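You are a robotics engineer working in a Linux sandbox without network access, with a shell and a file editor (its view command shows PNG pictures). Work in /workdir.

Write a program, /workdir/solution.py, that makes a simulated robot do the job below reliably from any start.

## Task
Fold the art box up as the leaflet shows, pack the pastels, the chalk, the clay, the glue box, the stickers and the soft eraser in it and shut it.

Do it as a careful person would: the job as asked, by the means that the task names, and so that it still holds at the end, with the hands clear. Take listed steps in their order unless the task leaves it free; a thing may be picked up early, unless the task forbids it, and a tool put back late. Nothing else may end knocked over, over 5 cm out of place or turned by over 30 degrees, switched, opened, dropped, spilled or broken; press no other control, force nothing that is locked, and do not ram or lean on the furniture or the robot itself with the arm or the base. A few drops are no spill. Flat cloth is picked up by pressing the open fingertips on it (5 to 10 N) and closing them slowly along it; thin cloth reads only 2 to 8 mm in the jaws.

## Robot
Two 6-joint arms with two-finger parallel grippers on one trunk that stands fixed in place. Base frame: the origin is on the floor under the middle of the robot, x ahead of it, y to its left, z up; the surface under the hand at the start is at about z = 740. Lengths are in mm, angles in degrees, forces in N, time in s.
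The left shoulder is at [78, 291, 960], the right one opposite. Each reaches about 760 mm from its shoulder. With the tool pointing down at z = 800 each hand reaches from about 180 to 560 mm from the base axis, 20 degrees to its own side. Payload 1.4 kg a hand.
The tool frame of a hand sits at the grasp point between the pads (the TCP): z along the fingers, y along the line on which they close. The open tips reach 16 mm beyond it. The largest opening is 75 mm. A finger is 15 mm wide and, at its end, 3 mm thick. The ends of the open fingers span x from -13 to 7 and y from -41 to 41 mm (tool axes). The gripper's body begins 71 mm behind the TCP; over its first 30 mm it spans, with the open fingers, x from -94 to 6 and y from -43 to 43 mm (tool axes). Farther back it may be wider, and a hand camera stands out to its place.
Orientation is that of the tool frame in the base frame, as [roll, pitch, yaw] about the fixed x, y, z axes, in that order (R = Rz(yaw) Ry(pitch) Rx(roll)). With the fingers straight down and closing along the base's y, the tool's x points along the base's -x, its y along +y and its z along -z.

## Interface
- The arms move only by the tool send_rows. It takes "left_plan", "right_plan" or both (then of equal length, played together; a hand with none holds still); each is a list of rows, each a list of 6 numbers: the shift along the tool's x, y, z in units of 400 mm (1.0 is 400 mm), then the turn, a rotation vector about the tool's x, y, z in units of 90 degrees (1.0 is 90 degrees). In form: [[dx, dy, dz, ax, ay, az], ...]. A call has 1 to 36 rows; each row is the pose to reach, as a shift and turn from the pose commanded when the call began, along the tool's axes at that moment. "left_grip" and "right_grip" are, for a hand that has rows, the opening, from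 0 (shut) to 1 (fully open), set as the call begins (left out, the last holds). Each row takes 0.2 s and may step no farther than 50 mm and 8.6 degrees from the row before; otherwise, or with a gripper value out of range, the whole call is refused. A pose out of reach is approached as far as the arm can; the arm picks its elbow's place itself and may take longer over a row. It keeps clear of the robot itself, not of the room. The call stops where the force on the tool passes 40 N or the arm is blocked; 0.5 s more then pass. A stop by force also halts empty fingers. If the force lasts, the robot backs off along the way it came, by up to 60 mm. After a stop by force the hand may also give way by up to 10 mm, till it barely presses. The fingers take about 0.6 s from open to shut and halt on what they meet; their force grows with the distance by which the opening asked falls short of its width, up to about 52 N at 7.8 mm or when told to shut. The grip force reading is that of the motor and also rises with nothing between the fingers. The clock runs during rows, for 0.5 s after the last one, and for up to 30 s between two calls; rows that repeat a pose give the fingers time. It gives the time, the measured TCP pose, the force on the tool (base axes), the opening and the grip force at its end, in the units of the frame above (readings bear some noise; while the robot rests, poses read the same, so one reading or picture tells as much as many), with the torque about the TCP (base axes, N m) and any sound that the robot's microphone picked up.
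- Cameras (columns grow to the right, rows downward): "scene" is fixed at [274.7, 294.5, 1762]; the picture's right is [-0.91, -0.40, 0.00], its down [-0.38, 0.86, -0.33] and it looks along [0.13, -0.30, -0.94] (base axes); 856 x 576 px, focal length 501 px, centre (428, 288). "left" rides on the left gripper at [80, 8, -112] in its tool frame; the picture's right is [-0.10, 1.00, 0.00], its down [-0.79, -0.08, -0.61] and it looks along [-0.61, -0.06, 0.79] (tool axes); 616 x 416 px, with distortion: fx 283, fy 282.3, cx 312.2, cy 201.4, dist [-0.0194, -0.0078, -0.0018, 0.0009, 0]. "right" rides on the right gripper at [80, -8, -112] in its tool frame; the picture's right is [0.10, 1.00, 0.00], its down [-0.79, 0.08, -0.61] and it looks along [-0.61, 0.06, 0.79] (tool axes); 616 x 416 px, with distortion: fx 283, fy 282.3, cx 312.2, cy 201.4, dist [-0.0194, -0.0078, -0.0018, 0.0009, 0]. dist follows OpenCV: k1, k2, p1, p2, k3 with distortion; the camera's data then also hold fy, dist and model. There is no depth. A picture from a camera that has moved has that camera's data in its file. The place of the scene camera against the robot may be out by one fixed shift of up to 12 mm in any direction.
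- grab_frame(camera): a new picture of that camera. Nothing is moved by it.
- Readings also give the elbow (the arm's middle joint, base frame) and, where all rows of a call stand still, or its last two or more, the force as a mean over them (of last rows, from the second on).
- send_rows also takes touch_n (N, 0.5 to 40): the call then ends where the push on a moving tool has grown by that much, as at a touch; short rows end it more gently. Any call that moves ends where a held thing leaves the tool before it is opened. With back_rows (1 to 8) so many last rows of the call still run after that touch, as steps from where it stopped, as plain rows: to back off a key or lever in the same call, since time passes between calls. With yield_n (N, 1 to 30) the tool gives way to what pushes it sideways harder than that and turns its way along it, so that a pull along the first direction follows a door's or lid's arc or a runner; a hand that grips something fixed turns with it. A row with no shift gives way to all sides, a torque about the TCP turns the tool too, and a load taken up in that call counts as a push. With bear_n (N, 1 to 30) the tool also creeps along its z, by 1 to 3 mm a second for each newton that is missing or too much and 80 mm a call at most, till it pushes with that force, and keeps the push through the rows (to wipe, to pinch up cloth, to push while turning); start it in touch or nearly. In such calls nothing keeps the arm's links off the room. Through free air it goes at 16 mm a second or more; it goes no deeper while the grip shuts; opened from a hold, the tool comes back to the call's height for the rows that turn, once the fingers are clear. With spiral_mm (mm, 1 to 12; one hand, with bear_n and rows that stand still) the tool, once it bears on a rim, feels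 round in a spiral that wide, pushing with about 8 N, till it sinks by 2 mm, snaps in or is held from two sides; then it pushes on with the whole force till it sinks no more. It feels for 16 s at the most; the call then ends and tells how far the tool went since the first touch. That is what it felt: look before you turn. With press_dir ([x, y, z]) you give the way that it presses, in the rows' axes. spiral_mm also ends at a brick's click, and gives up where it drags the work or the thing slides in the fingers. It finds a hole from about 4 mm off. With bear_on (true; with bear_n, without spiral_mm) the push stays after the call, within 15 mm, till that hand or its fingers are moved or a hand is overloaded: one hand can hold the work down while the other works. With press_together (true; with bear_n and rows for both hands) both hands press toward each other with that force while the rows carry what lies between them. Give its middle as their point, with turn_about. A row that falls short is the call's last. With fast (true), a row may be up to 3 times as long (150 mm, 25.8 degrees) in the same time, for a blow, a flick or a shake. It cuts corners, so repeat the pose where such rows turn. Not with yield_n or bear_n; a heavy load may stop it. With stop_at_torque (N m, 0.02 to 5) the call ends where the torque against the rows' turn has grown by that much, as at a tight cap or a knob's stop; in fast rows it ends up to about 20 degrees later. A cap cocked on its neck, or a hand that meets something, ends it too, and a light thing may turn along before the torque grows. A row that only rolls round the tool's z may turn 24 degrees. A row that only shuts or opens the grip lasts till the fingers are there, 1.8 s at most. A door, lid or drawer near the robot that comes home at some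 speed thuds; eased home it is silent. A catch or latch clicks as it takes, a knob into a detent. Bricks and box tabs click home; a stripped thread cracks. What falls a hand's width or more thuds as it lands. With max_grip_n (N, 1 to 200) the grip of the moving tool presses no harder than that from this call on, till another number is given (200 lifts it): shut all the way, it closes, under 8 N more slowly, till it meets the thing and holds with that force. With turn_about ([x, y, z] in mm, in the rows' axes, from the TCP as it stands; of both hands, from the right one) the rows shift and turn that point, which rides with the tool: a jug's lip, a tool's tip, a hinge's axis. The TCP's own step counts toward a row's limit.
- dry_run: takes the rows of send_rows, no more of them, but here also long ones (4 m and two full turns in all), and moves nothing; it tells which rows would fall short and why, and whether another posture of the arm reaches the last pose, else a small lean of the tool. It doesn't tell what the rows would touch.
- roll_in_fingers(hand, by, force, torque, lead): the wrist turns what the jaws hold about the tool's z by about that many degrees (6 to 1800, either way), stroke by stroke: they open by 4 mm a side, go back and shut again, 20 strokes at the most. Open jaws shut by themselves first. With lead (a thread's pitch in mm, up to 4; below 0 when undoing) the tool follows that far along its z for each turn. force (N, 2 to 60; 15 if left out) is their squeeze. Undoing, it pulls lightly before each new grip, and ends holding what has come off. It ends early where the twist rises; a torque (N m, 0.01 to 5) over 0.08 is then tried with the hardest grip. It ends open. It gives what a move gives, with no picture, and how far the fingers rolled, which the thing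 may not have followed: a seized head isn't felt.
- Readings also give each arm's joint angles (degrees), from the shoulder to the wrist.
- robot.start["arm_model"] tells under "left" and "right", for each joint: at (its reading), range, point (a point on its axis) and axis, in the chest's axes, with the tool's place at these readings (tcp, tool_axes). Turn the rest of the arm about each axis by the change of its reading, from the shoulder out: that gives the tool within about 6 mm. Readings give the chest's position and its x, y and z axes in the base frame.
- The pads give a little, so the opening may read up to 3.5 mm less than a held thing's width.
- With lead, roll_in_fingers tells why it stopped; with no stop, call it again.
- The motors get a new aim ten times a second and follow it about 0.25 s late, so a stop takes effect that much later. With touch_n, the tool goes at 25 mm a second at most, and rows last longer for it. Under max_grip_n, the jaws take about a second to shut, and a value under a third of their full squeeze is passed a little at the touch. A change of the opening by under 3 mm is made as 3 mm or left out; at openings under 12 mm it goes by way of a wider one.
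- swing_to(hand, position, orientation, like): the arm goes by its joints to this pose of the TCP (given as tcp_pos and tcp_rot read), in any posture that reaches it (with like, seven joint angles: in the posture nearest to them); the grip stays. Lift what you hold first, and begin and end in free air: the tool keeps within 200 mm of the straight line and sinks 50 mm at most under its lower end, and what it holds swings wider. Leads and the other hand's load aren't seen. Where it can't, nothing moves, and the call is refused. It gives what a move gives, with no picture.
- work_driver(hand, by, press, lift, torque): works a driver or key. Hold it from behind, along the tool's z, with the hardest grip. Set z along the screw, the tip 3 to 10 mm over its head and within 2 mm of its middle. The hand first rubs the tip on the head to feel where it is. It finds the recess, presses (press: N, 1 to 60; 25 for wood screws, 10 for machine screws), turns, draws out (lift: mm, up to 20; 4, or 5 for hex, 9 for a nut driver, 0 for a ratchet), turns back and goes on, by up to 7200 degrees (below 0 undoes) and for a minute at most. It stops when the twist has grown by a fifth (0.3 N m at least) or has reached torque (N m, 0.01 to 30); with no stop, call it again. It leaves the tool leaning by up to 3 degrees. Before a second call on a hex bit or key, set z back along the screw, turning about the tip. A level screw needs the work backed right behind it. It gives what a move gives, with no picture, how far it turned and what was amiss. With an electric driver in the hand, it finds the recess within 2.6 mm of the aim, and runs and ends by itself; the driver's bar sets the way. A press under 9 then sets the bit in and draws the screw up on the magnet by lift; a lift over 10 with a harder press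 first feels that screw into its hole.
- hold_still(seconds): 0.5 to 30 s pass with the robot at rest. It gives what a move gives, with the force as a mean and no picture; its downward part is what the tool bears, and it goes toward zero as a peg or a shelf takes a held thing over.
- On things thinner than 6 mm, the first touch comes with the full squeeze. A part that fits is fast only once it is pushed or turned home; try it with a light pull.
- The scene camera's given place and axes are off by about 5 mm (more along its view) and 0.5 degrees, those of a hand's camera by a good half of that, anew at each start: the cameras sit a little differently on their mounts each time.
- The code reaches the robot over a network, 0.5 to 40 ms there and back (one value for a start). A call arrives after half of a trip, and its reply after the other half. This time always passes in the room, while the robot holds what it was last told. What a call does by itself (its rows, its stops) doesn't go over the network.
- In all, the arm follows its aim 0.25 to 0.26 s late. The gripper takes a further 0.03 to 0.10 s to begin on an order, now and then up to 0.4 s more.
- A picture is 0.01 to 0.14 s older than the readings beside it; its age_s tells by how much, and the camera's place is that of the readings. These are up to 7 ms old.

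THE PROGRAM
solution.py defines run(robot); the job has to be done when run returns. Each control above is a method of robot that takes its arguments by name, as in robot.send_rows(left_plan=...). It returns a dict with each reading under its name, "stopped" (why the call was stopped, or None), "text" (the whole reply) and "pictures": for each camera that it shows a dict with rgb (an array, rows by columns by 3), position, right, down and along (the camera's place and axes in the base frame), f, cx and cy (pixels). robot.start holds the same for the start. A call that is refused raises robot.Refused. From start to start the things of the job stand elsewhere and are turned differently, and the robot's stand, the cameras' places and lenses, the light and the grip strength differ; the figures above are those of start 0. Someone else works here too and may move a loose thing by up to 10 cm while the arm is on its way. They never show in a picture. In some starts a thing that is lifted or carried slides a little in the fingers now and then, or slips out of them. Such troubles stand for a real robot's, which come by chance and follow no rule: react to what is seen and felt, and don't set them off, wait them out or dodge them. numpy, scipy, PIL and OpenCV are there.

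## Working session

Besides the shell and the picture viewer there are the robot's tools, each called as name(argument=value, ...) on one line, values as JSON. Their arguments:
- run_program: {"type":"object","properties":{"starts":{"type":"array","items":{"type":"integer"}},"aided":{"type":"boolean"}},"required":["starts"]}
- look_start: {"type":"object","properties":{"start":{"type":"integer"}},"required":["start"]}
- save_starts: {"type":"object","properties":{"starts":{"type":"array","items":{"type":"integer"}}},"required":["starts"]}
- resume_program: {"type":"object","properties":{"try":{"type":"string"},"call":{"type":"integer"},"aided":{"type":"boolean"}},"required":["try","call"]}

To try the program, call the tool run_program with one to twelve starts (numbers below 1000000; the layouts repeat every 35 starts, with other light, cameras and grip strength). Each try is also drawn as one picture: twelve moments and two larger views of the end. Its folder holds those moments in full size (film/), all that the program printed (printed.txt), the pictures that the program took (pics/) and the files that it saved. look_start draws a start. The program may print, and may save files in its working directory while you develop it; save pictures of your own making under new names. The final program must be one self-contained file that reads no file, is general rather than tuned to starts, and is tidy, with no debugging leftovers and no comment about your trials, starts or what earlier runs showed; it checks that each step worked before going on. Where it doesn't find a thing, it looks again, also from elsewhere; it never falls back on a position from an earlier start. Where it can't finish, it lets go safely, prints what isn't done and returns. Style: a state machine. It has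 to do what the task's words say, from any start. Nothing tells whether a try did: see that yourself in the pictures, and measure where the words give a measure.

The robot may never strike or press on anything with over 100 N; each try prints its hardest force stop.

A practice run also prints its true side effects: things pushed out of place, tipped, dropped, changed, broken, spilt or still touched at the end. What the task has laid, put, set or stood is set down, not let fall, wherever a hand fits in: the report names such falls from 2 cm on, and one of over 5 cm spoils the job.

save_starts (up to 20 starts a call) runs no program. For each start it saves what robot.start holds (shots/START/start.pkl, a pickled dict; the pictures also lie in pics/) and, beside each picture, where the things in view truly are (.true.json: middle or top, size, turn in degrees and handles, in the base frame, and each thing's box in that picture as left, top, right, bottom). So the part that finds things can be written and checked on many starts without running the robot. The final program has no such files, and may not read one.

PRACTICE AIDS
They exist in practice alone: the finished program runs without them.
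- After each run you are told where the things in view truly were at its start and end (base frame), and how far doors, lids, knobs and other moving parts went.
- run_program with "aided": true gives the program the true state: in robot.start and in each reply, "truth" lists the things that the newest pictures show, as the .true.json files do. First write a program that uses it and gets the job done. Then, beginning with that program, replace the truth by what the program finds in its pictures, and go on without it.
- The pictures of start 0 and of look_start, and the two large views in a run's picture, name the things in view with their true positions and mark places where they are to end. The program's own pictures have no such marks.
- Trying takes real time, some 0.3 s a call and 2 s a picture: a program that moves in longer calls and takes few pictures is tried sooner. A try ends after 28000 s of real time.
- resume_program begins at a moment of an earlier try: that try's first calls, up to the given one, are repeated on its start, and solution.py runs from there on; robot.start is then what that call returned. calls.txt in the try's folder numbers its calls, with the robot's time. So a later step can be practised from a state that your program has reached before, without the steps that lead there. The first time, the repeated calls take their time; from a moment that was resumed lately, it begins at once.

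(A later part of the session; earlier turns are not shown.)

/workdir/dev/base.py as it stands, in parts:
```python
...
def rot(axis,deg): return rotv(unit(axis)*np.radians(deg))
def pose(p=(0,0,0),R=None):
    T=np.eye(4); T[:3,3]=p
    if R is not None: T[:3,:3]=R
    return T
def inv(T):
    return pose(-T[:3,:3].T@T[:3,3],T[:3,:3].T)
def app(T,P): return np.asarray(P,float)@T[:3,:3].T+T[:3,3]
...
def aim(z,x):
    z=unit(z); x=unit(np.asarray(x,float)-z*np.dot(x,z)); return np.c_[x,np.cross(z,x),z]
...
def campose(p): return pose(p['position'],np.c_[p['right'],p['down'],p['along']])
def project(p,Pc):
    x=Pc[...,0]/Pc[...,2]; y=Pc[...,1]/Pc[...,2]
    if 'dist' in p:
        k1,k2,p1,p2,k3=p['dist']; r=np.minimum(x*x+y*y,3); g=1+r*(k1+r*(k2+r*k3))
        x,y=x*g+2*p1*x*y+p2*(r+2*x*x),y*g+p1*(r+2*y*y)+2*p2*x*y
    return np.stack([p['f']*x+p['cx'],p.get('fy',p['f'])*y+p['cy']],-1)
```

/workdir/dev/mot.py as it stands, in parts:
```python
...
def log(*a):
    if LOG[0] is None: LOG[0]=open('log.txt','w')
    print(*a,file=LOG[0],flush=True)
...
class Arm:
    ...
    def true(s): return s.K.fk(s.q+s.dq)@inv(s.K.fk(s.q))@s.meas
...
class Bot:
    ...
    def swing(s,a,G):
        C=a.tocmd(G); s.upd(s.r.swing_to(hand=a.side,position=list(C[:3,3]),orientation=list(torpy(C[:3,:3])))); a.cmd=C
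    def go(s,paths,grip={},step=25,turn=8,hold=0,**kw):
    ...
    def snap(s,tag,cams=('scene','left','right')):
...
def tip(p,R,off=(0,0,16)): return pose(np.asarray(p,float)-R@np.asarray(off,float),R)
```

```bash
cd /workdir; cat dev/mock.py dev/show.py dev/e2.py dev/t3.py; cat solution.py
```

```text
from base import *
import sys,json,importlib,os
class Mock:
    class Refused(Exception): pass
    def __init__(s,n):
        s.start=pickle.load(open(f'/workdir/shots/{n}/start.pkl','rb')); s.truth=json.load(open(f'/workdir/shots/{n}/pics/000_scene.true.json'))['things']
        s.start['truth']=s.truth; s.r=dict(s.start); s.r['text']=''
        s.T={h:pose(s.start[h+'_tcp_pos'],rpy(s.start[h+'_tcp_rot'])) for h in('left','right')}; s.K={h:Kin(s.start,h) for h in s.T}
    def rep(s):
        for h,T in s.T.items():
            q,m=s.K[h].ik(T); s.r[h+'_tcp_pos']=T[:3,3]; s.r[h+'_tcp_rot']=torpy(T[:3,:3]); s.r[h+'_joint angles']=np.insert(q,2,0)
        return dict(s.r)
    def swing_to(s,hand,position,orientation,like=None): s.T[hand]=pose(position,rpy(orientation)); return s.rep()
    def send_rows(s,**k):
        for h in s.T:
            if h+'_plan' in k:
                for r in k[h+'_plan']:
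                    G=s.T[h]@pose(np.array(r[:3])*400,rotv(np.array(r[3:])*np.pi/2)); q,m=s.K[h].ik(G)
                    if m<0: print('row out of reach',h,q)
                s.T[h]=G; s.r['time_s']+=len(k[h+'_plan'])*.2
        return s.rep()
    def hold_still(s,seconds): return s.rep()
    def grab_frame(s,camera): return dict(pictures=s.start['pictures'],truth=s.truth)
if __name__=='__main__':
    os.makedirs('/tmp/mock',exist_ok=True); os.chdir('/tmp/mock')
    try: importlib.import_module(sys.argv[1]).run(Mock(int(sys.argv[2]) if len(sys.argv)>2 else 25)); print('mock ok')
    except Exception as e:
        import traceback; print(''.join(traceback.format_exc().splitlines(True)[3:7])); print(open('log.txt').read()[-300:])
    open('/workdir/solution.py','w').write(f"import sys; sys.path.insert(0,'/workdir/dev')\nfrom {sys.argv[1]} import run\n")
import sys,glob,cv2,numpy as np,os
d=sorted(glob.glob('/workdir/runs/*'),key=lambda p:int(os.path.basename(p).split('_')[0]))[-1]
a=sys.argv[1:]
if a and not a[0].isdigit(): d=glob.glob('/workdir/runs/'+a[0][1:]+'*')[0]; a=a[1:]
f=sorted(glob.glob(d+'/snap_*.png'))
if a: f=[f[int(i)] for i in a]
ims=[cv2.imread(x) for x in f]
if ims:
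    w=max(i.shape[1] for i in ims); per=max(1,1900//w); ims=[np.pad(i,((0,0),(0,w-i.shape[1]),(0,0))) for i in ims]
    while len(ims)%per: ims.append(ims[0]*0)
    m=np.vstack([np.hstack(ims[i:i+per]) for i in range(0,len(ims),per)]); s=min(1,1500/m.shape[1],1600/m.shape[0])
    cv2.imwrite('/tmp/a.png',cv2.resize(m,None,fx=s,fy=s,interpolation=cv2.INTER_AREA))
if not a: print(open(d+'/log.txt').read())
from mot import *
def run(robot):
    b=Bot(robot); L,R=b.L,b.R; B=pose([461,-111,740],rot([0,0,1],-0.4))
    b.swing(R,pose([300,-300,900],aim([0,0,-1],[-1,0,0])))
    RL=aim([0.5,-0.7,-1],[-1,0,0]); TP=(0,0,14); H=np.array([125,60,0.])
    b.swing(L,B@tip(H+[0,0,60],RL))
    b.go({L:B@tip(H+[0,0,10],RL)},{L:0},hold=2)
    b.go({L:[B@tip(H+[0,0,2],RL),(B@tip(H+[0,0,2],RL),[0,0,-16],TP)]},step=5,hold=2); log(L.F,app(inv(B)@L.true(),TP))
    def trial(name,Rr,OF,w,Fin,Fdn,y=20):
        G=lambda x,z:B@tip([x,y,z],Rr,OF)
        def rep(t): log(name,t,app(inv(B)@R.true(),OF),R.F)
        b.swing(R,G(-165,70)); b.go({R:G(-162,10)},{R:w},hold=1)
        b.go({R:[G(-162,0),(G(-162,0),[0,0,-Fdn],OF)]},hold=1,step=5); rep('down')
        b.go({R:[(G(-154,0),[0,0,-Fdn],OF),(G(-154,0),[Fin,0,-Fdn],OF)]},hold=1,step=5); rep('in')
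        for a,up in ((0,0),(1,0.5),(3,0.5),(6,0.5),(10,0.5),(15,0.5),(20,0.5),(30,0.5),(40,0.5)):
            r=255; c,s=np.cos(np.radians(a)),np.sin(np.radians(a)); b.go({R:(G(101.5-r*c,r*s),[Fin*c-up*s*-1,0,-Fin*s+up*c],OF)},step=8); rep((a,up))
            b.snap(name,('scene','left'))
        b.go({R:G(-175,200)}); b.snap(name+' after',('scene','left'))
    for tilt,F in ((8,4),):
        trial(f'inner{tilt} {F}',rot([0,1,0],-tilt)@aim([0,0,-1],[0,-1,0]),(0,37.5,14),75,F,3)
from base import *
from scipy.optimize import least_squares
from scipy.ndimage import map_coordinates
st,rec=pickle.load(open('../runs/004_start25/rec.pkl','rb'))
P0=dict(iy=-196,ix=95.5,ix2=99.5,ty=-198.5,t0=40,t1=74,fx=101.5,ex0=104.5,ex1=152.5,ey=142.5,cx=141.5,cy=123,sx=154.8,
 wx=140.5,wy0=146,wy1=196,wy2=281,wy3=297,wa=110,way=152,wb=125,wby=169,lx0=91,lx1=80,ly=348,s0=37.5,s1=74.5,sy0=-83,sy1=-77.5)
names=list(P0)
def segs(v):
    p=type('o',(),dict(zip(names,v)))
    L=[[(0,p.iy),(p.t0-3,p.iy)],[(p.t0+2,p.ty),(p.t1-2,p.ty)],[(p.t1+3,p.iy),(p.ix,p.iy),(p.ix2,-146.5)],
       [(p.fx,-139),(p.fx,-88)],[(p.ex0,-88),(p.ex0,-p.ey),(p.cx,-p.ey),(p.ex1,-p.cy),(p.ex1,-86)],[(p.sx,-82),(p.sx,82)],
       [(p.ex1,86),(p.ex1,p.cy),(p.cx,p.ey),(p.ex0,p.ey),(p.ex0,88)],[(p.fx,88),(p.fx,139)],
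       [(97.1,p.wy0),(110,p.way),(125,p.wby),(p.wx,p.wy1),(p.wx,p.wy2),(97.1,p.wy3)],[(p.lx0,302.8),(p.lx1,p.ly),(0,p.ly)],
       [(p.s0,p.sy0),(p.s0,p.sy1),(p.s1,p.sy1),(p.s1,p.sy0),(p.s0,p.sy0)]]
    S=[(a,b) for l in L for a,b in zip(l,l[1:])]
    S=np.array(S,float); M=S[:,::-1]*[-1,1]
    return np.concatenate([S,M])
v0=np.array(list(P0.values()),float)
S=segs(v0); idx=[];fr=[]
for i,(a,b) in enumerate(S):
    l=np.linalg.norm(b-a); n=max(1,int((l-4)/4))
    for k in range(n): idx.append(i); fr.append((2+(k+.5)/n*(l-4))/l)
idx=np.array(idx); fr=np.array(fr)[:,None]
def pts(v):
    S=segs(v); P=S[idx,0]*(1-fr)+S[idx,1]*fr; D=S[idx,1]-S[idx,0]; D/=np.linalg.norm(D,axis=1)[:,None]
    return np.c_[P,np.full(len(P),1.4)],np.c_[D,0*D[:,0]]
def dT(x): return pose(x[:3],rotv(x[3:6]/200))
def match(p,T,v,rad):
    if 'L' not in p:
        f=p['rgb'].astype(np.float32); p['L']=cv2.GaussianBlur(f[...,2],(0,0),0.6)
        dark=((f.max(2)<95)&(f.max(2)-f.min(2)<22)).astype(np.uint8)
        p['M']=cv2.dilate(cv2.morphologyEx(dark,cv2.MORPH_OPEN,np.ones((6,6))),np.ones((9,9)))
    P,D=pts(v); Pc=app(T,P); uv=project(p,Pc); t=project(p,app(T,P+D))-uv; t/=np.linalg.norm(t,axis=1)[:,None]
    n=np.c_[t[:,1],-t[:,0]]; o=project(p,app(T,P+np.c_[D[:,1],-D[:,0],0*D[:,0]]))-uv; n*=np.sign((n*o).sum(1))[:,None]
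    s=np.arange(-rad-3,rad+3.01,0.5); Q=uv[:,None]+s[None,:,None]*n[:,None]
    h,w=p['L'].shape
    ok=(Pc[:,2]>40)&(uv[:,0]>4)&(uv[:,0]<w-5)&(uv[:,1]>4)&(uv[:,1]<h-5)
    I=sum(map_coordinates(p['L'],[Q[...,1]+k*t[:,1:2],Q[...,0]+k*t[:,0:1]],order=1,mode='nearest') for k in(-1,0,1))/3
    M=map_coordinates(p['M'],[Q[...,1],Q[...,0]],order=0,mode='nearest')
    g=(I[:,:-2]-I[:,2:]); g[M[:,1:-1]>0]=0
    sc=g*np.exp(-0.5*(s[1:-1]/rad)**2)*(I[:,:-2]>70)
    k=np.argmax(sc[:,4:-4],1)+4; r=np.arange(len(k))
    for _ in range(2): k=np.clip(k+(g[r,k+1]>g[r,k])-(g[r,k-1]>g[r,k]),1,g.shape[1]-2)
    a,b,c=g[r,k-1],g[r,k],g[r,k+1]; d=s[1:-1][k]+0.5*np.clip(0.5*(a-c)/np.minimum(a-2*b+c,-1e-6),-1,1)
    ok&=(b>10)&(M[r,len(s)//2]==0)
    return np.where(ok)[0],(uv+d[:,None]*n)[ok],n[ok]
def res(p,T,v,m,P=None):
    if P is None: P=pts(v)[0]
    return ((project(p,app(T,P[m[0]]))-m[1])*m[2]).sum(1)
B=pose([461,-111,741.4],rot([0,0,1],-0.4))
def fit(p,T,v,rads):
    P=pts(v)[0]
    for rad in rads:
        m=match(p,T,v,rad)
        x=least_squares(lambda x:np.r_[res(p,dT(x)@T,v,m,P),x*0.02],np.zeros(6),loss='cauchy',f_scale=max(rad/6,0.4)).x; T=dT(x)@T
    r=res(p,T,v,m,P); return T,m,(np.abs(r)<0.8).sum(),np.median(np.abs(r))
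if __name__=='__main__':
    v=v0.copy()
    for r in rec: r['T']=inv(campose(r['pic']))@B
    for it in range(4):
        for r in rec:
            r['T'],r['m'],r['n'],r['med']=fit(r['pic'],r['T'],v,[30,20,12,8,4,3] if it==0 else [4,2])
        good=[r for r in rec if r['med']<0.6 and r['n']>60]
        def f(x):
            P=pts(x)[0]; return np.concatenate([res(r['pic'],r['T'],x,r['m'],P) for r in good]+[(x-v0)*0.05])
        v=least_squares(f,v,loss='cauchy',f_scale=0.5).x
        print(len(good),np.median([r['med'] for r in good]))
    print({k:round(float(x),1) for k,x in zip(names,v)})
    for i,r in enumerate(rec):
        E=inv(campose(r['pic']))@B@inv(r['T']); s=r['side']; Tt=pose(r[s+'_tcp_pos'],rpy(r[s+'_tcp_rot']))
        true=campose(r['pic'])@E@inv(campose(r['pic']))@Tt
        if i%2==0: print(i,r['n'],round(r['med'],2),'tcp err',true[:3,3]-Tt[:3,3],'rot',np.degrees(logR(true[:3,:3]@Tt[:3,:3].T)))
    for r in rec: r['pic'].pop('L'); r['pic'].pop('M')
    pickle.dump((st,rec,v),open('/tmp/fit.pkl','wb'))
import sys; sys.path.insert(0,'/workdir/dev')
from e2 import run
```

View /workdir/start0/pics/000_scene.png

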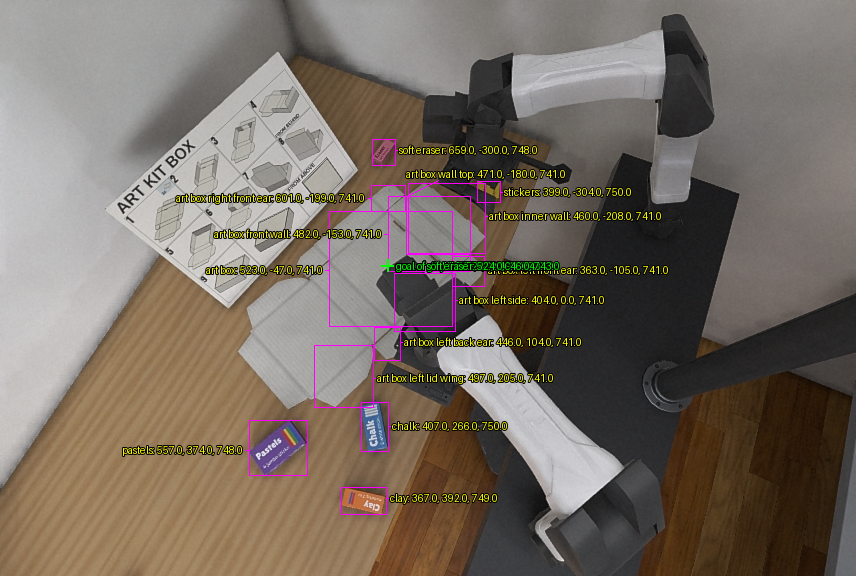

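```bash
cd /workdir; ls runs/013_start25 runs/013_start25/film; cat dev/t7.py; cat dev/t4.py
```

```text
runs/013_start25:
calls.txt
film
film.png
log.txt
pics
printed.txt
snap_00.png
snap_01.png
snap_02.png
snap_03.png
snap_04.png
snap_05.png
snap_06.png
snap_07.png
snap_08.png
snap_09.png
solution.py

runs/013_start25/film:
00_0s.png
01_11s.png
02_18s.png
03_19s.png
04_20s.png
05_22s.png
06_23s.png
07_24s.png
08_25s.png
09_29s.png
10_31s.png
11_31s.png
from base import *
import json
S=4.4
xs=np.arange(960,-40,-S); ys=np.arange(620,-760,-S)
Y,X=np.meshgrid(ys,xs); ims=[]
for s in range(35):
    d=pickle.load(open(f'../shots/{s}/start.pkl','rb')); p=d['pictures']['scene']
    uv=project(p,app(inv(campose(p)),np.stack([X,Y,0*X+740],-1))).astype(np.float32)
    m=cv2.remap(p['rgb'],uv[...,0],uv[...,1],cv2.INTER_AREA)[:,:,::-1].copy()
    px=lambda x,y:(int((620-y)/S),int((960-x)/S))
    for y in (300,-300): cv2.circle(m,px(60,y),int(530/S),(0,255,0),1)
    for x in (300,700): cv2.line(m,px(x,620),px(x,-760),(255,0,0),1)
    cv2.line(m,px(0,0),px(960,0),(255,0,0),1)
    cv2.putText(m,str(s),(3,22),0,.8,(0,0,255),2); ims.append(m)
ims.append(ims[0]*0)
cv2.imwrite('/tmp/a.png',np.vstack([np.hstack(ims[i:i+6]) for i in range(0,36,6)]))
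from base import *
from scipy.optimize import least_squares
st,rec,v=pickle.load(open('/tmp/fit.pkl','rb'))
def dT(x): return pose(x[:3],rotv(np.radians(x[3:6])))
B0=pose([461,-111,741.4],rot([0,0,1],-0.4))
np.set_printoptions(precision=2)
def grav(K,q):
    F=K.frames(q); T,Jm,P,A=K.jac(q)
    c=[(P[1]+P[2])/2,(P[2]+P[3])/2,P[4],app(T,[-44,0,-100])]; m=[1.4,1.0,0.6,0.9]; first=[1,2,3,5]
    tau=np.zeros(6)
    for ci,mi,f in zip(c,m,first):
        for j in range(f+1): tau[j]+=A[j]@np.cross((ci-P[j])/1000,[0,0,-9.81*mi])
    return tau
for side in ('left','right'):
    K=Kin(st,side); R=[r for r in rec if r['side']==side]
    prev=K.q0
    for r in R:
        r['q']=np.array(r[side+'_joint angles'])[J]; r['dir']=np.sign(r['q']-prev); prev=r['q']; r['tau']=grav(K,r['q'])
        r['Tm']=pose(r[side+'_tcp_pos'],rpy(r[side+'_tcp_rot']))
        r['C']=inv(r['Tm'])@campose(r['pic'])
    C0=blend(R[0]['C'],R[0]['C'],0)
    print('C spread',np.std([r['C'][:3,3] for r in R],0), np.std([np.degrees(logR(r['C'][:3,:3]@C0[:3,:3].T)) for r in R],0), np.mean([r['C'][:3,3] for r in R],0))
    C0[:3,3]=np.mean([r['C'][:3,3] for r in R],0); C0[:3,:3]=Rot.from_matrix([r['C'][:3,:3] for r in R]).mean().as_matrix()
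    print('start C',(inv(K.T0)@campose(st['pictures'][side]))[:3].round(3).tolist())
    for src in ('fk','tcp','cam'):
      for mode in ('off','off+sag','off+sag+sgn','off+sag+sgn+dir'):
        def f(x,raw=False):
            out=[]
            for r in R:
                dq=x[:6].copy()
                if 'sag' in mode: dq+=x[15:21]*r['tau']
                if 'sgn' in mode: dq+=x[21:27]*np.tanh(r['tau']/0.05)
                if 'dir' in mode: dq+=x[27:33]*r['dir']
                D=K.fk(r['q']+dq)@inv(K.fk(r['q']))
                Tm={'fk':K.fk(r['q']),'tcp':r['Tm'],'cam':campose(r['pic'])@inv(C0)}[src]
                Tt=D@Tm
                obs=B0@dT([x[12],x[13],0,0,0,x[14]])@inv(r['T'])@inv(dT(x[6:12])@C0)
                out.append(np.r_[obs[:3,3]-Tt[:3,3],np.degrees(logR(obs[:3,:3]@Tt[:3,:3].T))*3])
            if raw: return np.array(out)
            return np.r_[np.ravel(out),x[:6]/3,x[6:9]/3,x[9:12]/0.5,x[12:15]/0.5,x[15:]/1]
        x=least_squares(f,np.zeros(33)).x; e=f(x,True)
        print(side,src,mode,'rms',e.std(0)/[1,1,1,3,3,3])
        if src=='fk': print('    off',x[:6],'cam',x[6:12],'B',x[12:15],'\n    sag',x[15:21],'sgn',x[21:27],'dir',x[27:])
```

View /workdir/runs/013_start25/film.png

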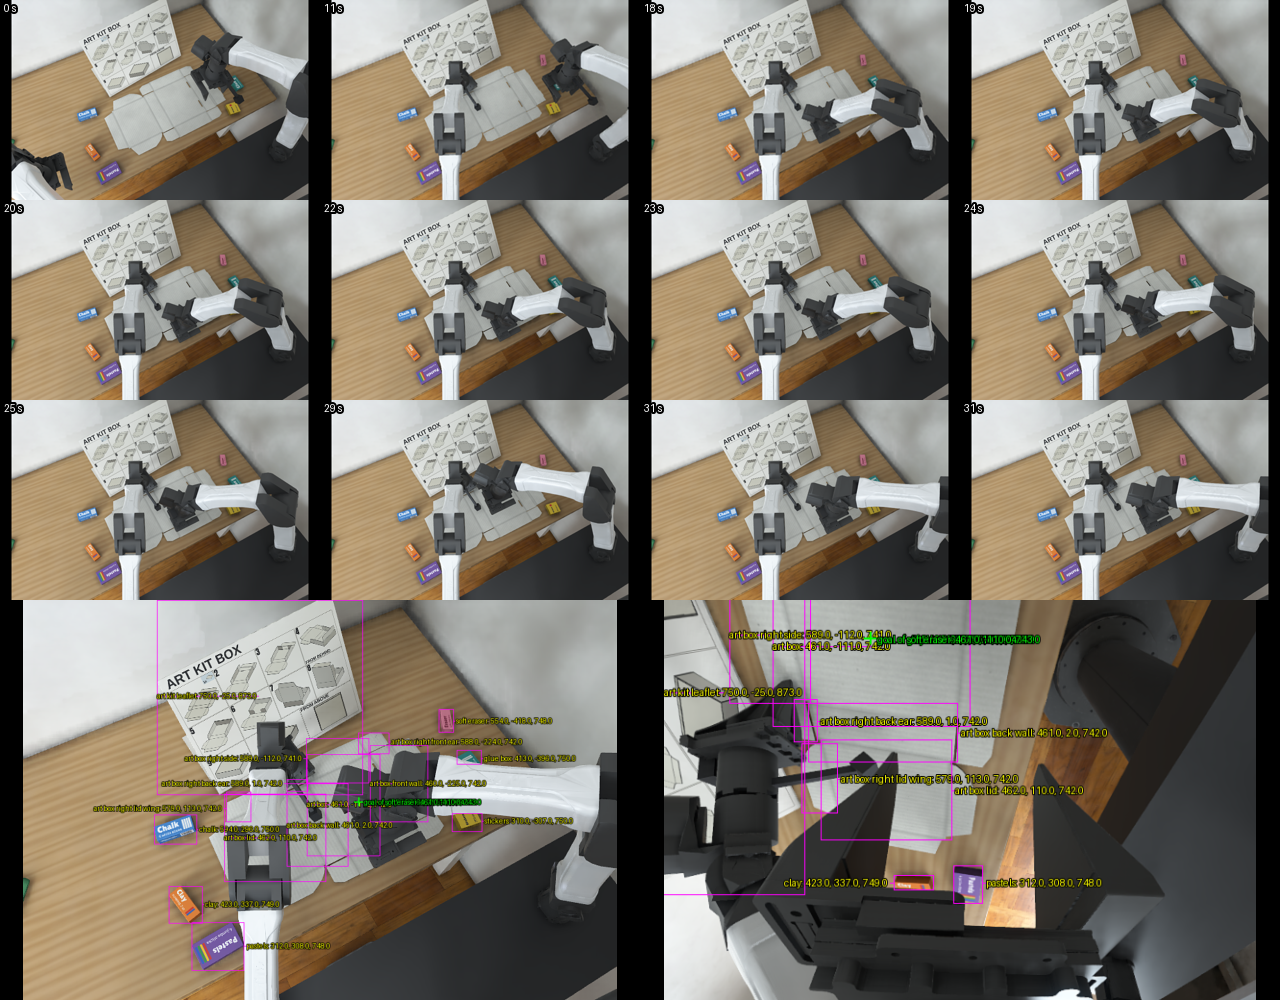

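```bash
cd /workdir/dev; cat > top.py <<'E'
from base import *
import sys
S=1.6
xs=np.arange(900,0,-S); ys=np.arange(600,-600,-S)
Y,X=np.meshgrid(ys,xs); ims=[]
for s in sys.argv[1:]:
    d=pickle.load(open(f'../shots/{s}/start.pkl','rb')); p=d['pictures']['scene']
    uv=project(p,app(inv(campose(p)),np.stack([X,Y,0*X+740],-1))).astype(np.float32)
    m=cv2.remap(p['rgb'],uv[...,0],uv[...,1],cv2.INTER_CUBIC)[:,:,::-1].copy()
    px=lambda x,y:(int((600-y)/S),int((900-x)/S))
    for y in (300,-300): cv2.circle(m,px(60,y),int(530/S),(0,255,0),1)
    for x in range(100,900,100): cv2.line(m,px(x,600),px(x,570),(255,0,0),1); cv2.putText(m,str(x),px(x,565),0,.4,(255,0,0),1)
    cv2.line(m,px(0,0),px(960,0),(255,0,0),1)
    cv2.putText(m,str(s),(3,22),0,.8,(0,0,255),2); ims.append(m)
if len(ims)%2: ims.append(ims[0]*0)
cv2.imwrite('/tmp/a.png',np.vstack([np.hstack(ims[i:i+2]) for i in range(0,len(ims),2)]))
E
python3 top.py 25 0 1 2
```

```text
(no output)
```

View /tmp/a.png

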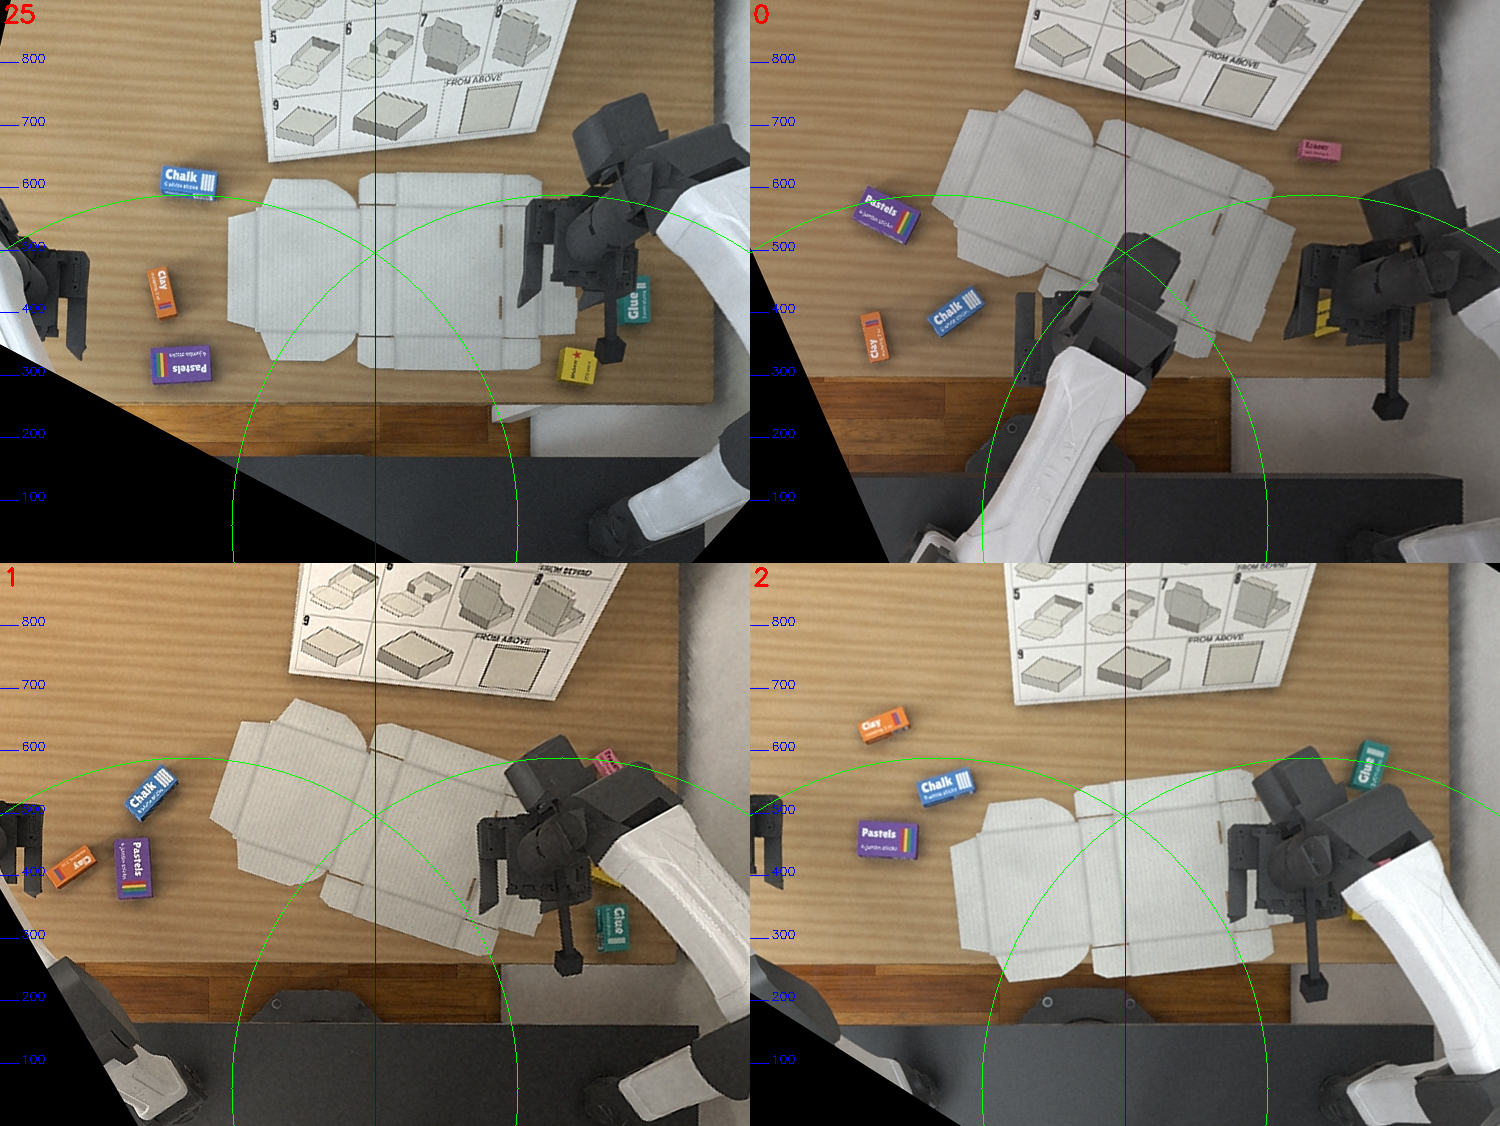

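```bash
cd /workdir/dev; cat > t8.py <<'E'
from base import *
# plane sweep for the plate's front edge
A=[];b=[]
for s in range(35):
    d=pickle.load(open(f'../shots/{s}/start.pkl','rb')); p=d['pictures']['scene']
    xs=np.arange(300,40,-1.); ys=np.arange(120,-120,-2.)
    Y,X=np.meshgrid(ys,xs)
    uv=project(p,app(inv(campose(p)),np.stack([X,Y,0*X+740],-1))).astype(np.float32)
    m=cv2.remap(p['rgb'],uv[...,0],uv[...,1],cv2.INTER_LINEAR).astype(float)
    g=np.median(m[...,0]-m[...,2],1); dark=np.median(m.max(2),1)
    k=np.argmax((g<5)&(dark<90))
    c=np.array(p['position']); print(s,c,xs[k],end=' | ')
    A.append([1,-(c[0]-xs[k])/(c[2]-740)]); b.append(xs[k])
from scipy.optimize import least_squares
A=np.array(A);b=np.array(b)
x=least_squares(lambda x:A@x-b,[170,100],loss='cauchy',f_scale=4).x; print('\n',x,A@x-b)
E
python3 t8.py; ls ../runs/004_start25/pics | head -3; python3 - <<'E'
import cv2,glob,numpy as np
f=sorted(glob.glob('/workdir/runs/013_start25/pics/*left.png'))+sorted(glob.glob('/workdir/shots/[8]/pics/*scene.png'))+sorted(glob.glob('/workdir/shots/4/pics/*scene.png'))+sorted(glob.glob('/workdir/shots/7/pics/*scene.png'))+sorted(glob.glob('/workdir/shots/30/pics/*scene.png'))
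ims=[cv2.resize(cv2.imread(x),(740,500)) for x in f[-4:]]
cv2.imwrite('/tmp/a.png',np.vstack([np.hstack(ims[:2]),np.hstack(ims[2:])]))
E
```

```text
0 [ 274.7  294.5 1762. ] 169.0 | 1 [ 193.9  239.7 1827.4] 159.0 | 2 [ 213.5  133.5 1828.7] 212.0 | 3 [ 117.6   76.  1816. ] 160.0 | 4 [ 292.   143.2 1808.3] 246.0 | 5 [  43.6  292.5 2181.8] 174.0 | 6 [ 185.2  287.2 1777.2] 300.0 | 7 [ 373.7   55.8 1840.7] 269.0 | 8 [-102.1  752.1 1098.1] 300.0 | 9 [  42.3   31.8 2103.4] 165.0 | 10 [ -60.9 -203.4 2151.8] 189.0 | 11 [ 224.6  130.  1822.6] 300.0 | 12 [ 178.9  232.3 1828.9] 163.0 | 13 [ 243.8   79.5 1874.6] 102.0 | 14 [-262.9  856.5 2227.4] 212.0 | 15 [   4.1  173.5 1783.9] 179.0 | 16 [ 216.   306.1 1824.9] 164.0 | 17 [ -50.2  323.9 2160.7] 192.0 | 18 [ 249.1  188.  1862.9] 213.0 | 19 [ 103.6 1040.7 1621.8] 168.0 | 20 [  68.5   43.1 2164.9] 168.0 | 21 [  97.4 -145.5 2216.5] 300.0 | 22 [ 184.8  220.6 1858.1] 158.0 | 23 [ 183.3 -326.2 1807.1] 145.0 | 24 [ -27.5  -31.6 2090.4] 131.0 | 25 [ 100.   180.7 1774.6] 169.0 | 26 [ 125.2   31.6 1895.4] 159.0 | 27 [  36.4  -86.3 2135.2] 179.0 | 28 [ 130.3  -89.  2190.5] 300.0 | 29 [  99.3  207.9 1806.3] 177.0 | 30 [  25.    10.7 1473.6] 184.0 | 31 [   5.2  123.3 2093.1] 185.0 | 32 [ 285.4  236.6 1831.3] 213.0 | 33 [  75.3  226.4 2155.7] 163.0 | 34 [ 291.3  -19.6 1816.1] 246.0 | 
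 [161.9 123.1] [ -19.9   -1.1  -50.3    6.7  -89.4   -1.  -124.5 -118.8    0.     7.9   -5.4 -129.6   -2.9   44.5  -10.8    3.5   -8.    -9.2  -55.1    2.9    2.5 -121.3    0.9   12.4   45.3    1.1    6.5   -4.6
 -123.7   -6.2    4.5   -6.8  -59.3    6.5  -89.3]
000_left.json
000_left.png
000_right.json
```

View /tmp/a.png

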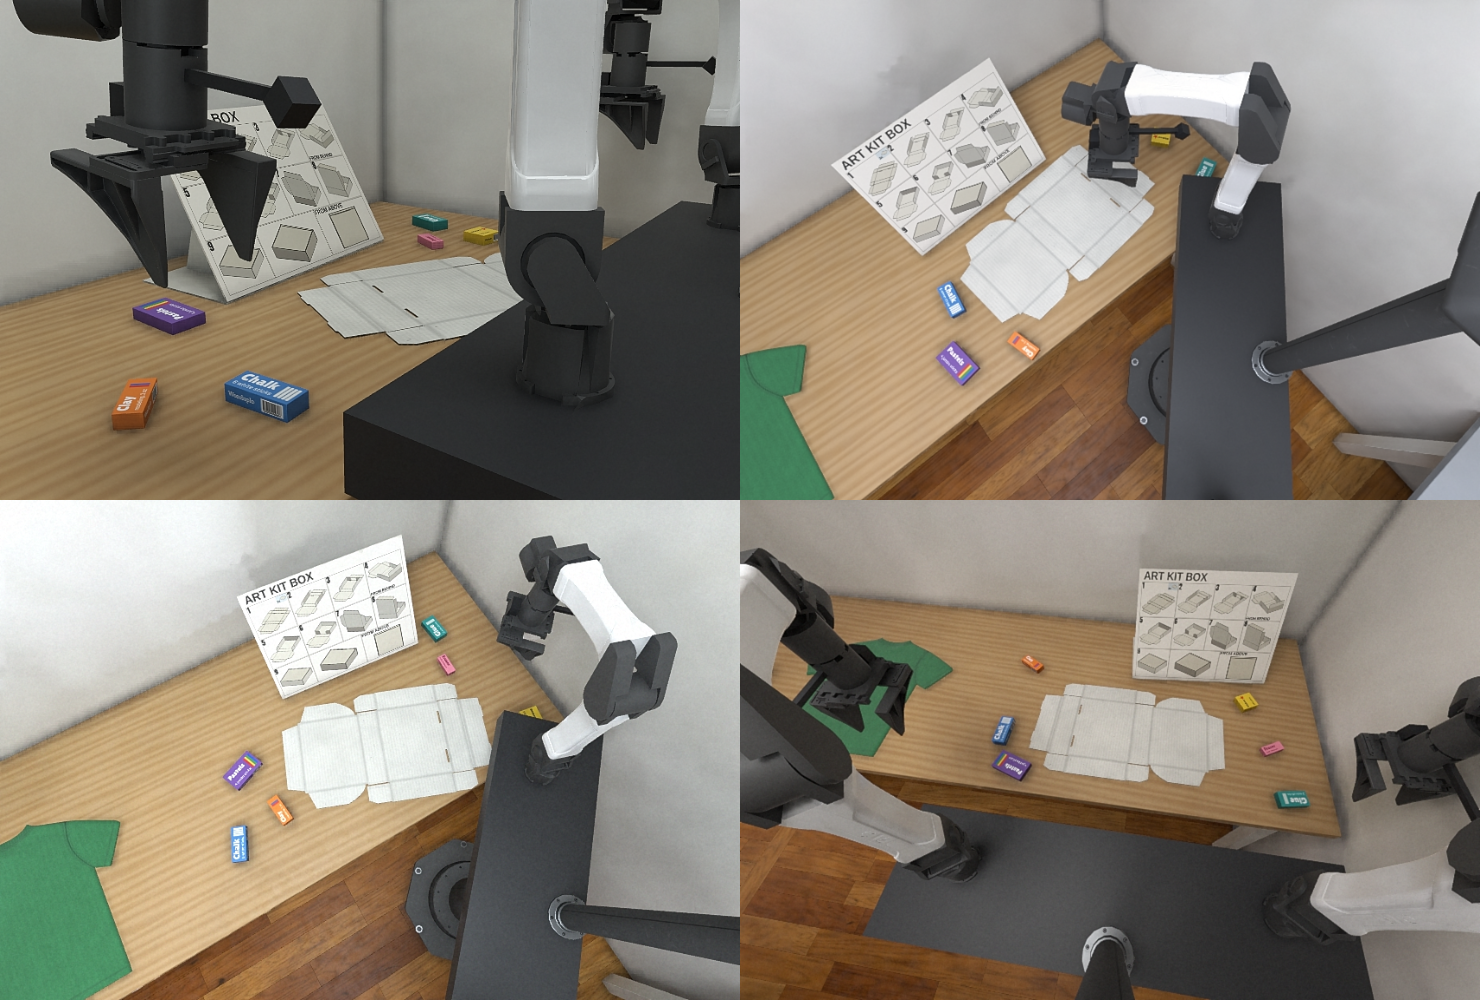

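```bash
cd /workdir/dev; cat > e4.py <<'E'
from mot import *
def run(robot):
    b=Bot(robot); L,R=b.L,b.R; B=pose([461,-111,740],rot([0,0,1],-0.4))
    b.swing(R,pose([300,-300,900],aim([0,0,-1],[-1,0,0])))
    RL=aim([0.5,-0.7,-1],[-1,0,0]); TP=(0,0,14); H=np.array([135,60,0.])
    b.swing(L,B@tip(H+[0,0,60],RL))
    b.go({L:B@tip(H+[0,0,10],RL)},{L:0},hold=2)
    b.go({L:[B@tip(H+[0,0,2],RL),(B@tip(H+[0,0,2],RL),[0,0,-16],TP)]},step=5,hold=2); log(L.F,app(inv(B)@L.true(),TP))
    w=40; OF=(-7.3,w/2,14); R0=aim([0,0,-1],[0,-1,0]); y=-30
    def G(th,lean,roll,psi,adv=0,z=0):
        r=255.8-adv; c,s=np.cos(np.radians(th)),np.sin(np.radians(th))
        return B@tip([101.5-r*c,y,r*s+z],rot([0,0,1],-psi)@rot([0,1,0],-lean)@rot([1,0,0],roll)@R0,OF)
    def F(th,P,up): c,s=np.cos(np.radians(th)),np.sin(np.radians(th)); return [P*c+up*s,0,-P*s+up*c]
    def rep(t): log(t,app(inv(B)@R.true(),OF),R.F,R.w)
    b.swing(R,G(0,8,-4,8,-10,70)); b.go({R:G(0,8,-4,8,-8,10)},{R:w},hold=1)
    b.go({R:[G(0,8,-4,8,-8),(G(0,8,-4,8,-8),[0,0,-3],OF)]},hold=1,step=5); rep('down')
    b.go({R:[(G(0,8,-4,8),[0,0,-3],OF),(G(0,8,-4,8),[4.5,0,-3],OF)]},hold=1,step=5); rep('in')
    for th,lean,roll,psi,P,up,adv in ((4,8,-4,8,4.5,.5,0),(4,8,25,8,4.5,.5,0),(7,18,25,-3,4.5,.7,0),(15,22,25,-3,4,1,3),(25,30,25,-3,2,1.5,10),(40,45,10,0,0,1.5,22)):
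        b.go({R:(G(th,lean,roll,psi,adv),F(th,P,up),OF)},step=8,turn=5); rep((th,lean,roll,psi))
        b.snap('%d'%th,('scene','left','right'))
E
python3 mock.py e4
```

```text
mock ok
```

run_program(starts=[25], aided=true)

```text
start 25: the program ran to its end; ended at 28 s after 32 calls; force stops 0; side effects: art box back is still touched; art box right side is still touched; art box left side is still touched; picture: runs/014_start25/film.png
truly, at the start (base frame, mm): art box middle [461.0, -111.0, 741.0], turned 0.0 degrees; pastels middle [312.0, 308.0, 748.0], turned 93.0 degrees; art box inside top [461.0, -110.0, 743.0], turned 0.0 degrees; chalk middle [594.0, 296.0, 750.0], turned -97.0 degrees; clay middle [423.0, 337.0, 749.0], turned -167.0 degrees; glue box middle [413.0, -396.0, 750.0], turned 1.0 degrees; stickers middle [310.0, -307.0, 750.0], turned -9.0 degrees; soft eraser middle [554.0, -418.0, 748.0], turned -25.0 degrees; art box left front ear middle [332.0, -223.0, 741.0], turned to -0.0 degrees (shut 90.0, open 0.0); art box left side middle [333.0, -110.0, 741.0], turned to 0.0 degrees (shut 90.0, open 0.0); art box front wall middle [460.0, -225.0, 741.0], turned to -0.0 degrees (shut 90.0, open 0.0); art box wall top middle [460.0, -255.0, 741.0], turned to -0.0 degrees (shut 90.0, open 0.0); art box inner wall middle [460.0, -284.0, 741.0], turned to -0.0 degrees (shut 90.0, open 0.0); art box left back ear middle [334.0, 2.0, 741.0], turned to 0.0 degrees (shut 90.0, open 0.0); art box back wall middle [462.0, 2.0, 741.0], turned to -0.0 degrees (shut 90.0, open 0.0); art box right front ear middle [588.0, -225.0, 741.0], turned to -0.0 degrees (shut 90.0, open 0.0)
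truly, at the end (base frame, mm): art box middle [479.0, -118.0, 793.0], turned 3.0 degrees; pastels middle [312.0, 308.0, 748.0], turned 93.0 degrees; art box inside top [480.0, -116.0, 795.0], turned 3.0 degrees; chalk middle [594.0, 296.0, 750.0], turned -97.0 degrees; clay middle [423.0, 337.0, 749.0], turned -167.0 degrees; glue box middle [413.0, -396.0, 750.0], turned 1.0 degrees; soft eraser middle [554.0, -418.0, 748.0], turned -25.0 degrees; art box right back ear middle [588.0, 0.0, 742.0], turned to 0.3 degrees (shut 90.0, open 0.0); art box left side middle [373.0, -123.0, 864.0], turned to 14.8 degrees (shut 90.0, open 0.0); art box right side middle [594.0, -112.0, 742.0], turned to 30.1 degrees (shut 90.0, open 0.0); art box left front ear middle [379.0, -235.0, 864.0], turned to -0.0 degrees (shut 90.0, open 0.0); art box back wall middle [475.0, -5.0, 795.0], turned to 4.6 degrees (shut 90.0, open 0.0); art box left back ear middle [368.0, -10.0, 863.0], turned to 0.0 degrees (shut 90.0, open 0.0); art box right lid wing middle [583.0, 109.0, 757.0], turned to 7.9 degrees (shut 90.0, open 0.0); art kit leaflet middle [750.0, -25.0, 873.0], turned -83.0 degrees; art box front wall middle [485.0, -231.0, 794.0], turned to 0.0 degrees (shut 90.0, open 0.0)
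truly, parts that move: art box left front ear turns from 90 (shut) to 0 (open) degrees: -0 at the start, -0 to -0 on the way, -0 at the end; art box left side turns from 90 (shut) to 0 (open) degrees: 0 at the start, 0 to 14.8 on the way, 14.8 at the end; art box front wall turns from 90 (shut) to 0 (open) degrees: -0 at the start, -0 to -0 on the way, 0 at the end; art box wall top turns from 90 (shut) to 0 (open) degrees: -0 at the start, -0 to -0 on the way, -0 at the end; art box inner wall turns from 90 (shut) to 0 (open) degrees: -0 at the start, -0 to -0 on the way, -0 at the end; art box left back ear turns from 90 (shut) to 0 (open) degrees: 0 at the start, 0 to 0 on the way, 0 at the end; art box back wall turns from 90 (shut) to 0 (open) degrees: -0 at the start, -0 to 6 on the way, 4.6 at the end; art box right front ear turns from 90 (shut) to 0 (open) degrees: -0 at the start, -0 to -0 on the way, 0 at the end
```

```bash
cd /workdir/dev; python3 show.py
```

```text
[-1.2  0.9 15.9] [128.1  63.1  -1.8]
down [-164.   -28.9    0.1] [-0.7 -0.1  4.9] 40.0
in [-152.4  -27.4    0.5] [-4.1  0.6  0.1] 40.3
(4, 8, -4, 8) [-150.5  -30.1   16.7] [-3.  -1.6 -0.5] 40.3
SNAP 0 4 ([462.0, -112.0, 748.0], 0.0, 3) {'ls': 0.8, 'rs': 3.5, 'bw': 1.1, 'rlw': 0.6}
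(4, 8, 25, 8) [-150.3  -31.1   17.4] [-3.7  0.4 -0.6] 40.3
SNAP 1 4 ([462.0, -112.0, 748.0], 0.0, 4) {'ls': 0.8, 'rs': 3.5, 'bw': 1.1, 'rlw': 0.7}
(7, 18, 25, -3) [-149.8  -31.7   30.4] [-2.2 -0.7 -0.9] 40.3
SNAP 2 7 ([462.0, -112.0, 753.0], 1.0, 6) {'ls': 1.4, 'rs': 6.3, 'bw': 2.0, 'rlw': 1.0}
(15, 22, 25, -3) [-143.5  -33.    62.6] [-3.6 -0.4 -1.3] 40.3
SNAP 3 15 ([465.0, -113.0, 765.0], 1.0, 13) {'ls': 3.3, 'rs': 13.3, 'bw': 3.9, 'rlw': 1.6}
(25, 30, 25, -3) [-130.7  -34.    97.5] [-1.5  0.6  0.2] 40.3
SNAP 4 25 ([470.0, -114.0, 779.0], 1.0, 21) {'ls': 4.4, 'rs': 21.0, 'bw': 6.0, 'rlw': 2.4}
(40, 45, 10, 0) [-95.7 -40.4 132.1] [-3.1 -1.3 -0.7] 40.3
SNAP 5 40 ([479.0, -118.0, 793.0], 3.0, 30) {'ls': 14.8, 'rs': 30.1, 'bw': 4.6, 'rlw': 7.9}
```

```bash
cd /workdir/dev; python3 show.py 1 3 5
```

```text
(no output)
```

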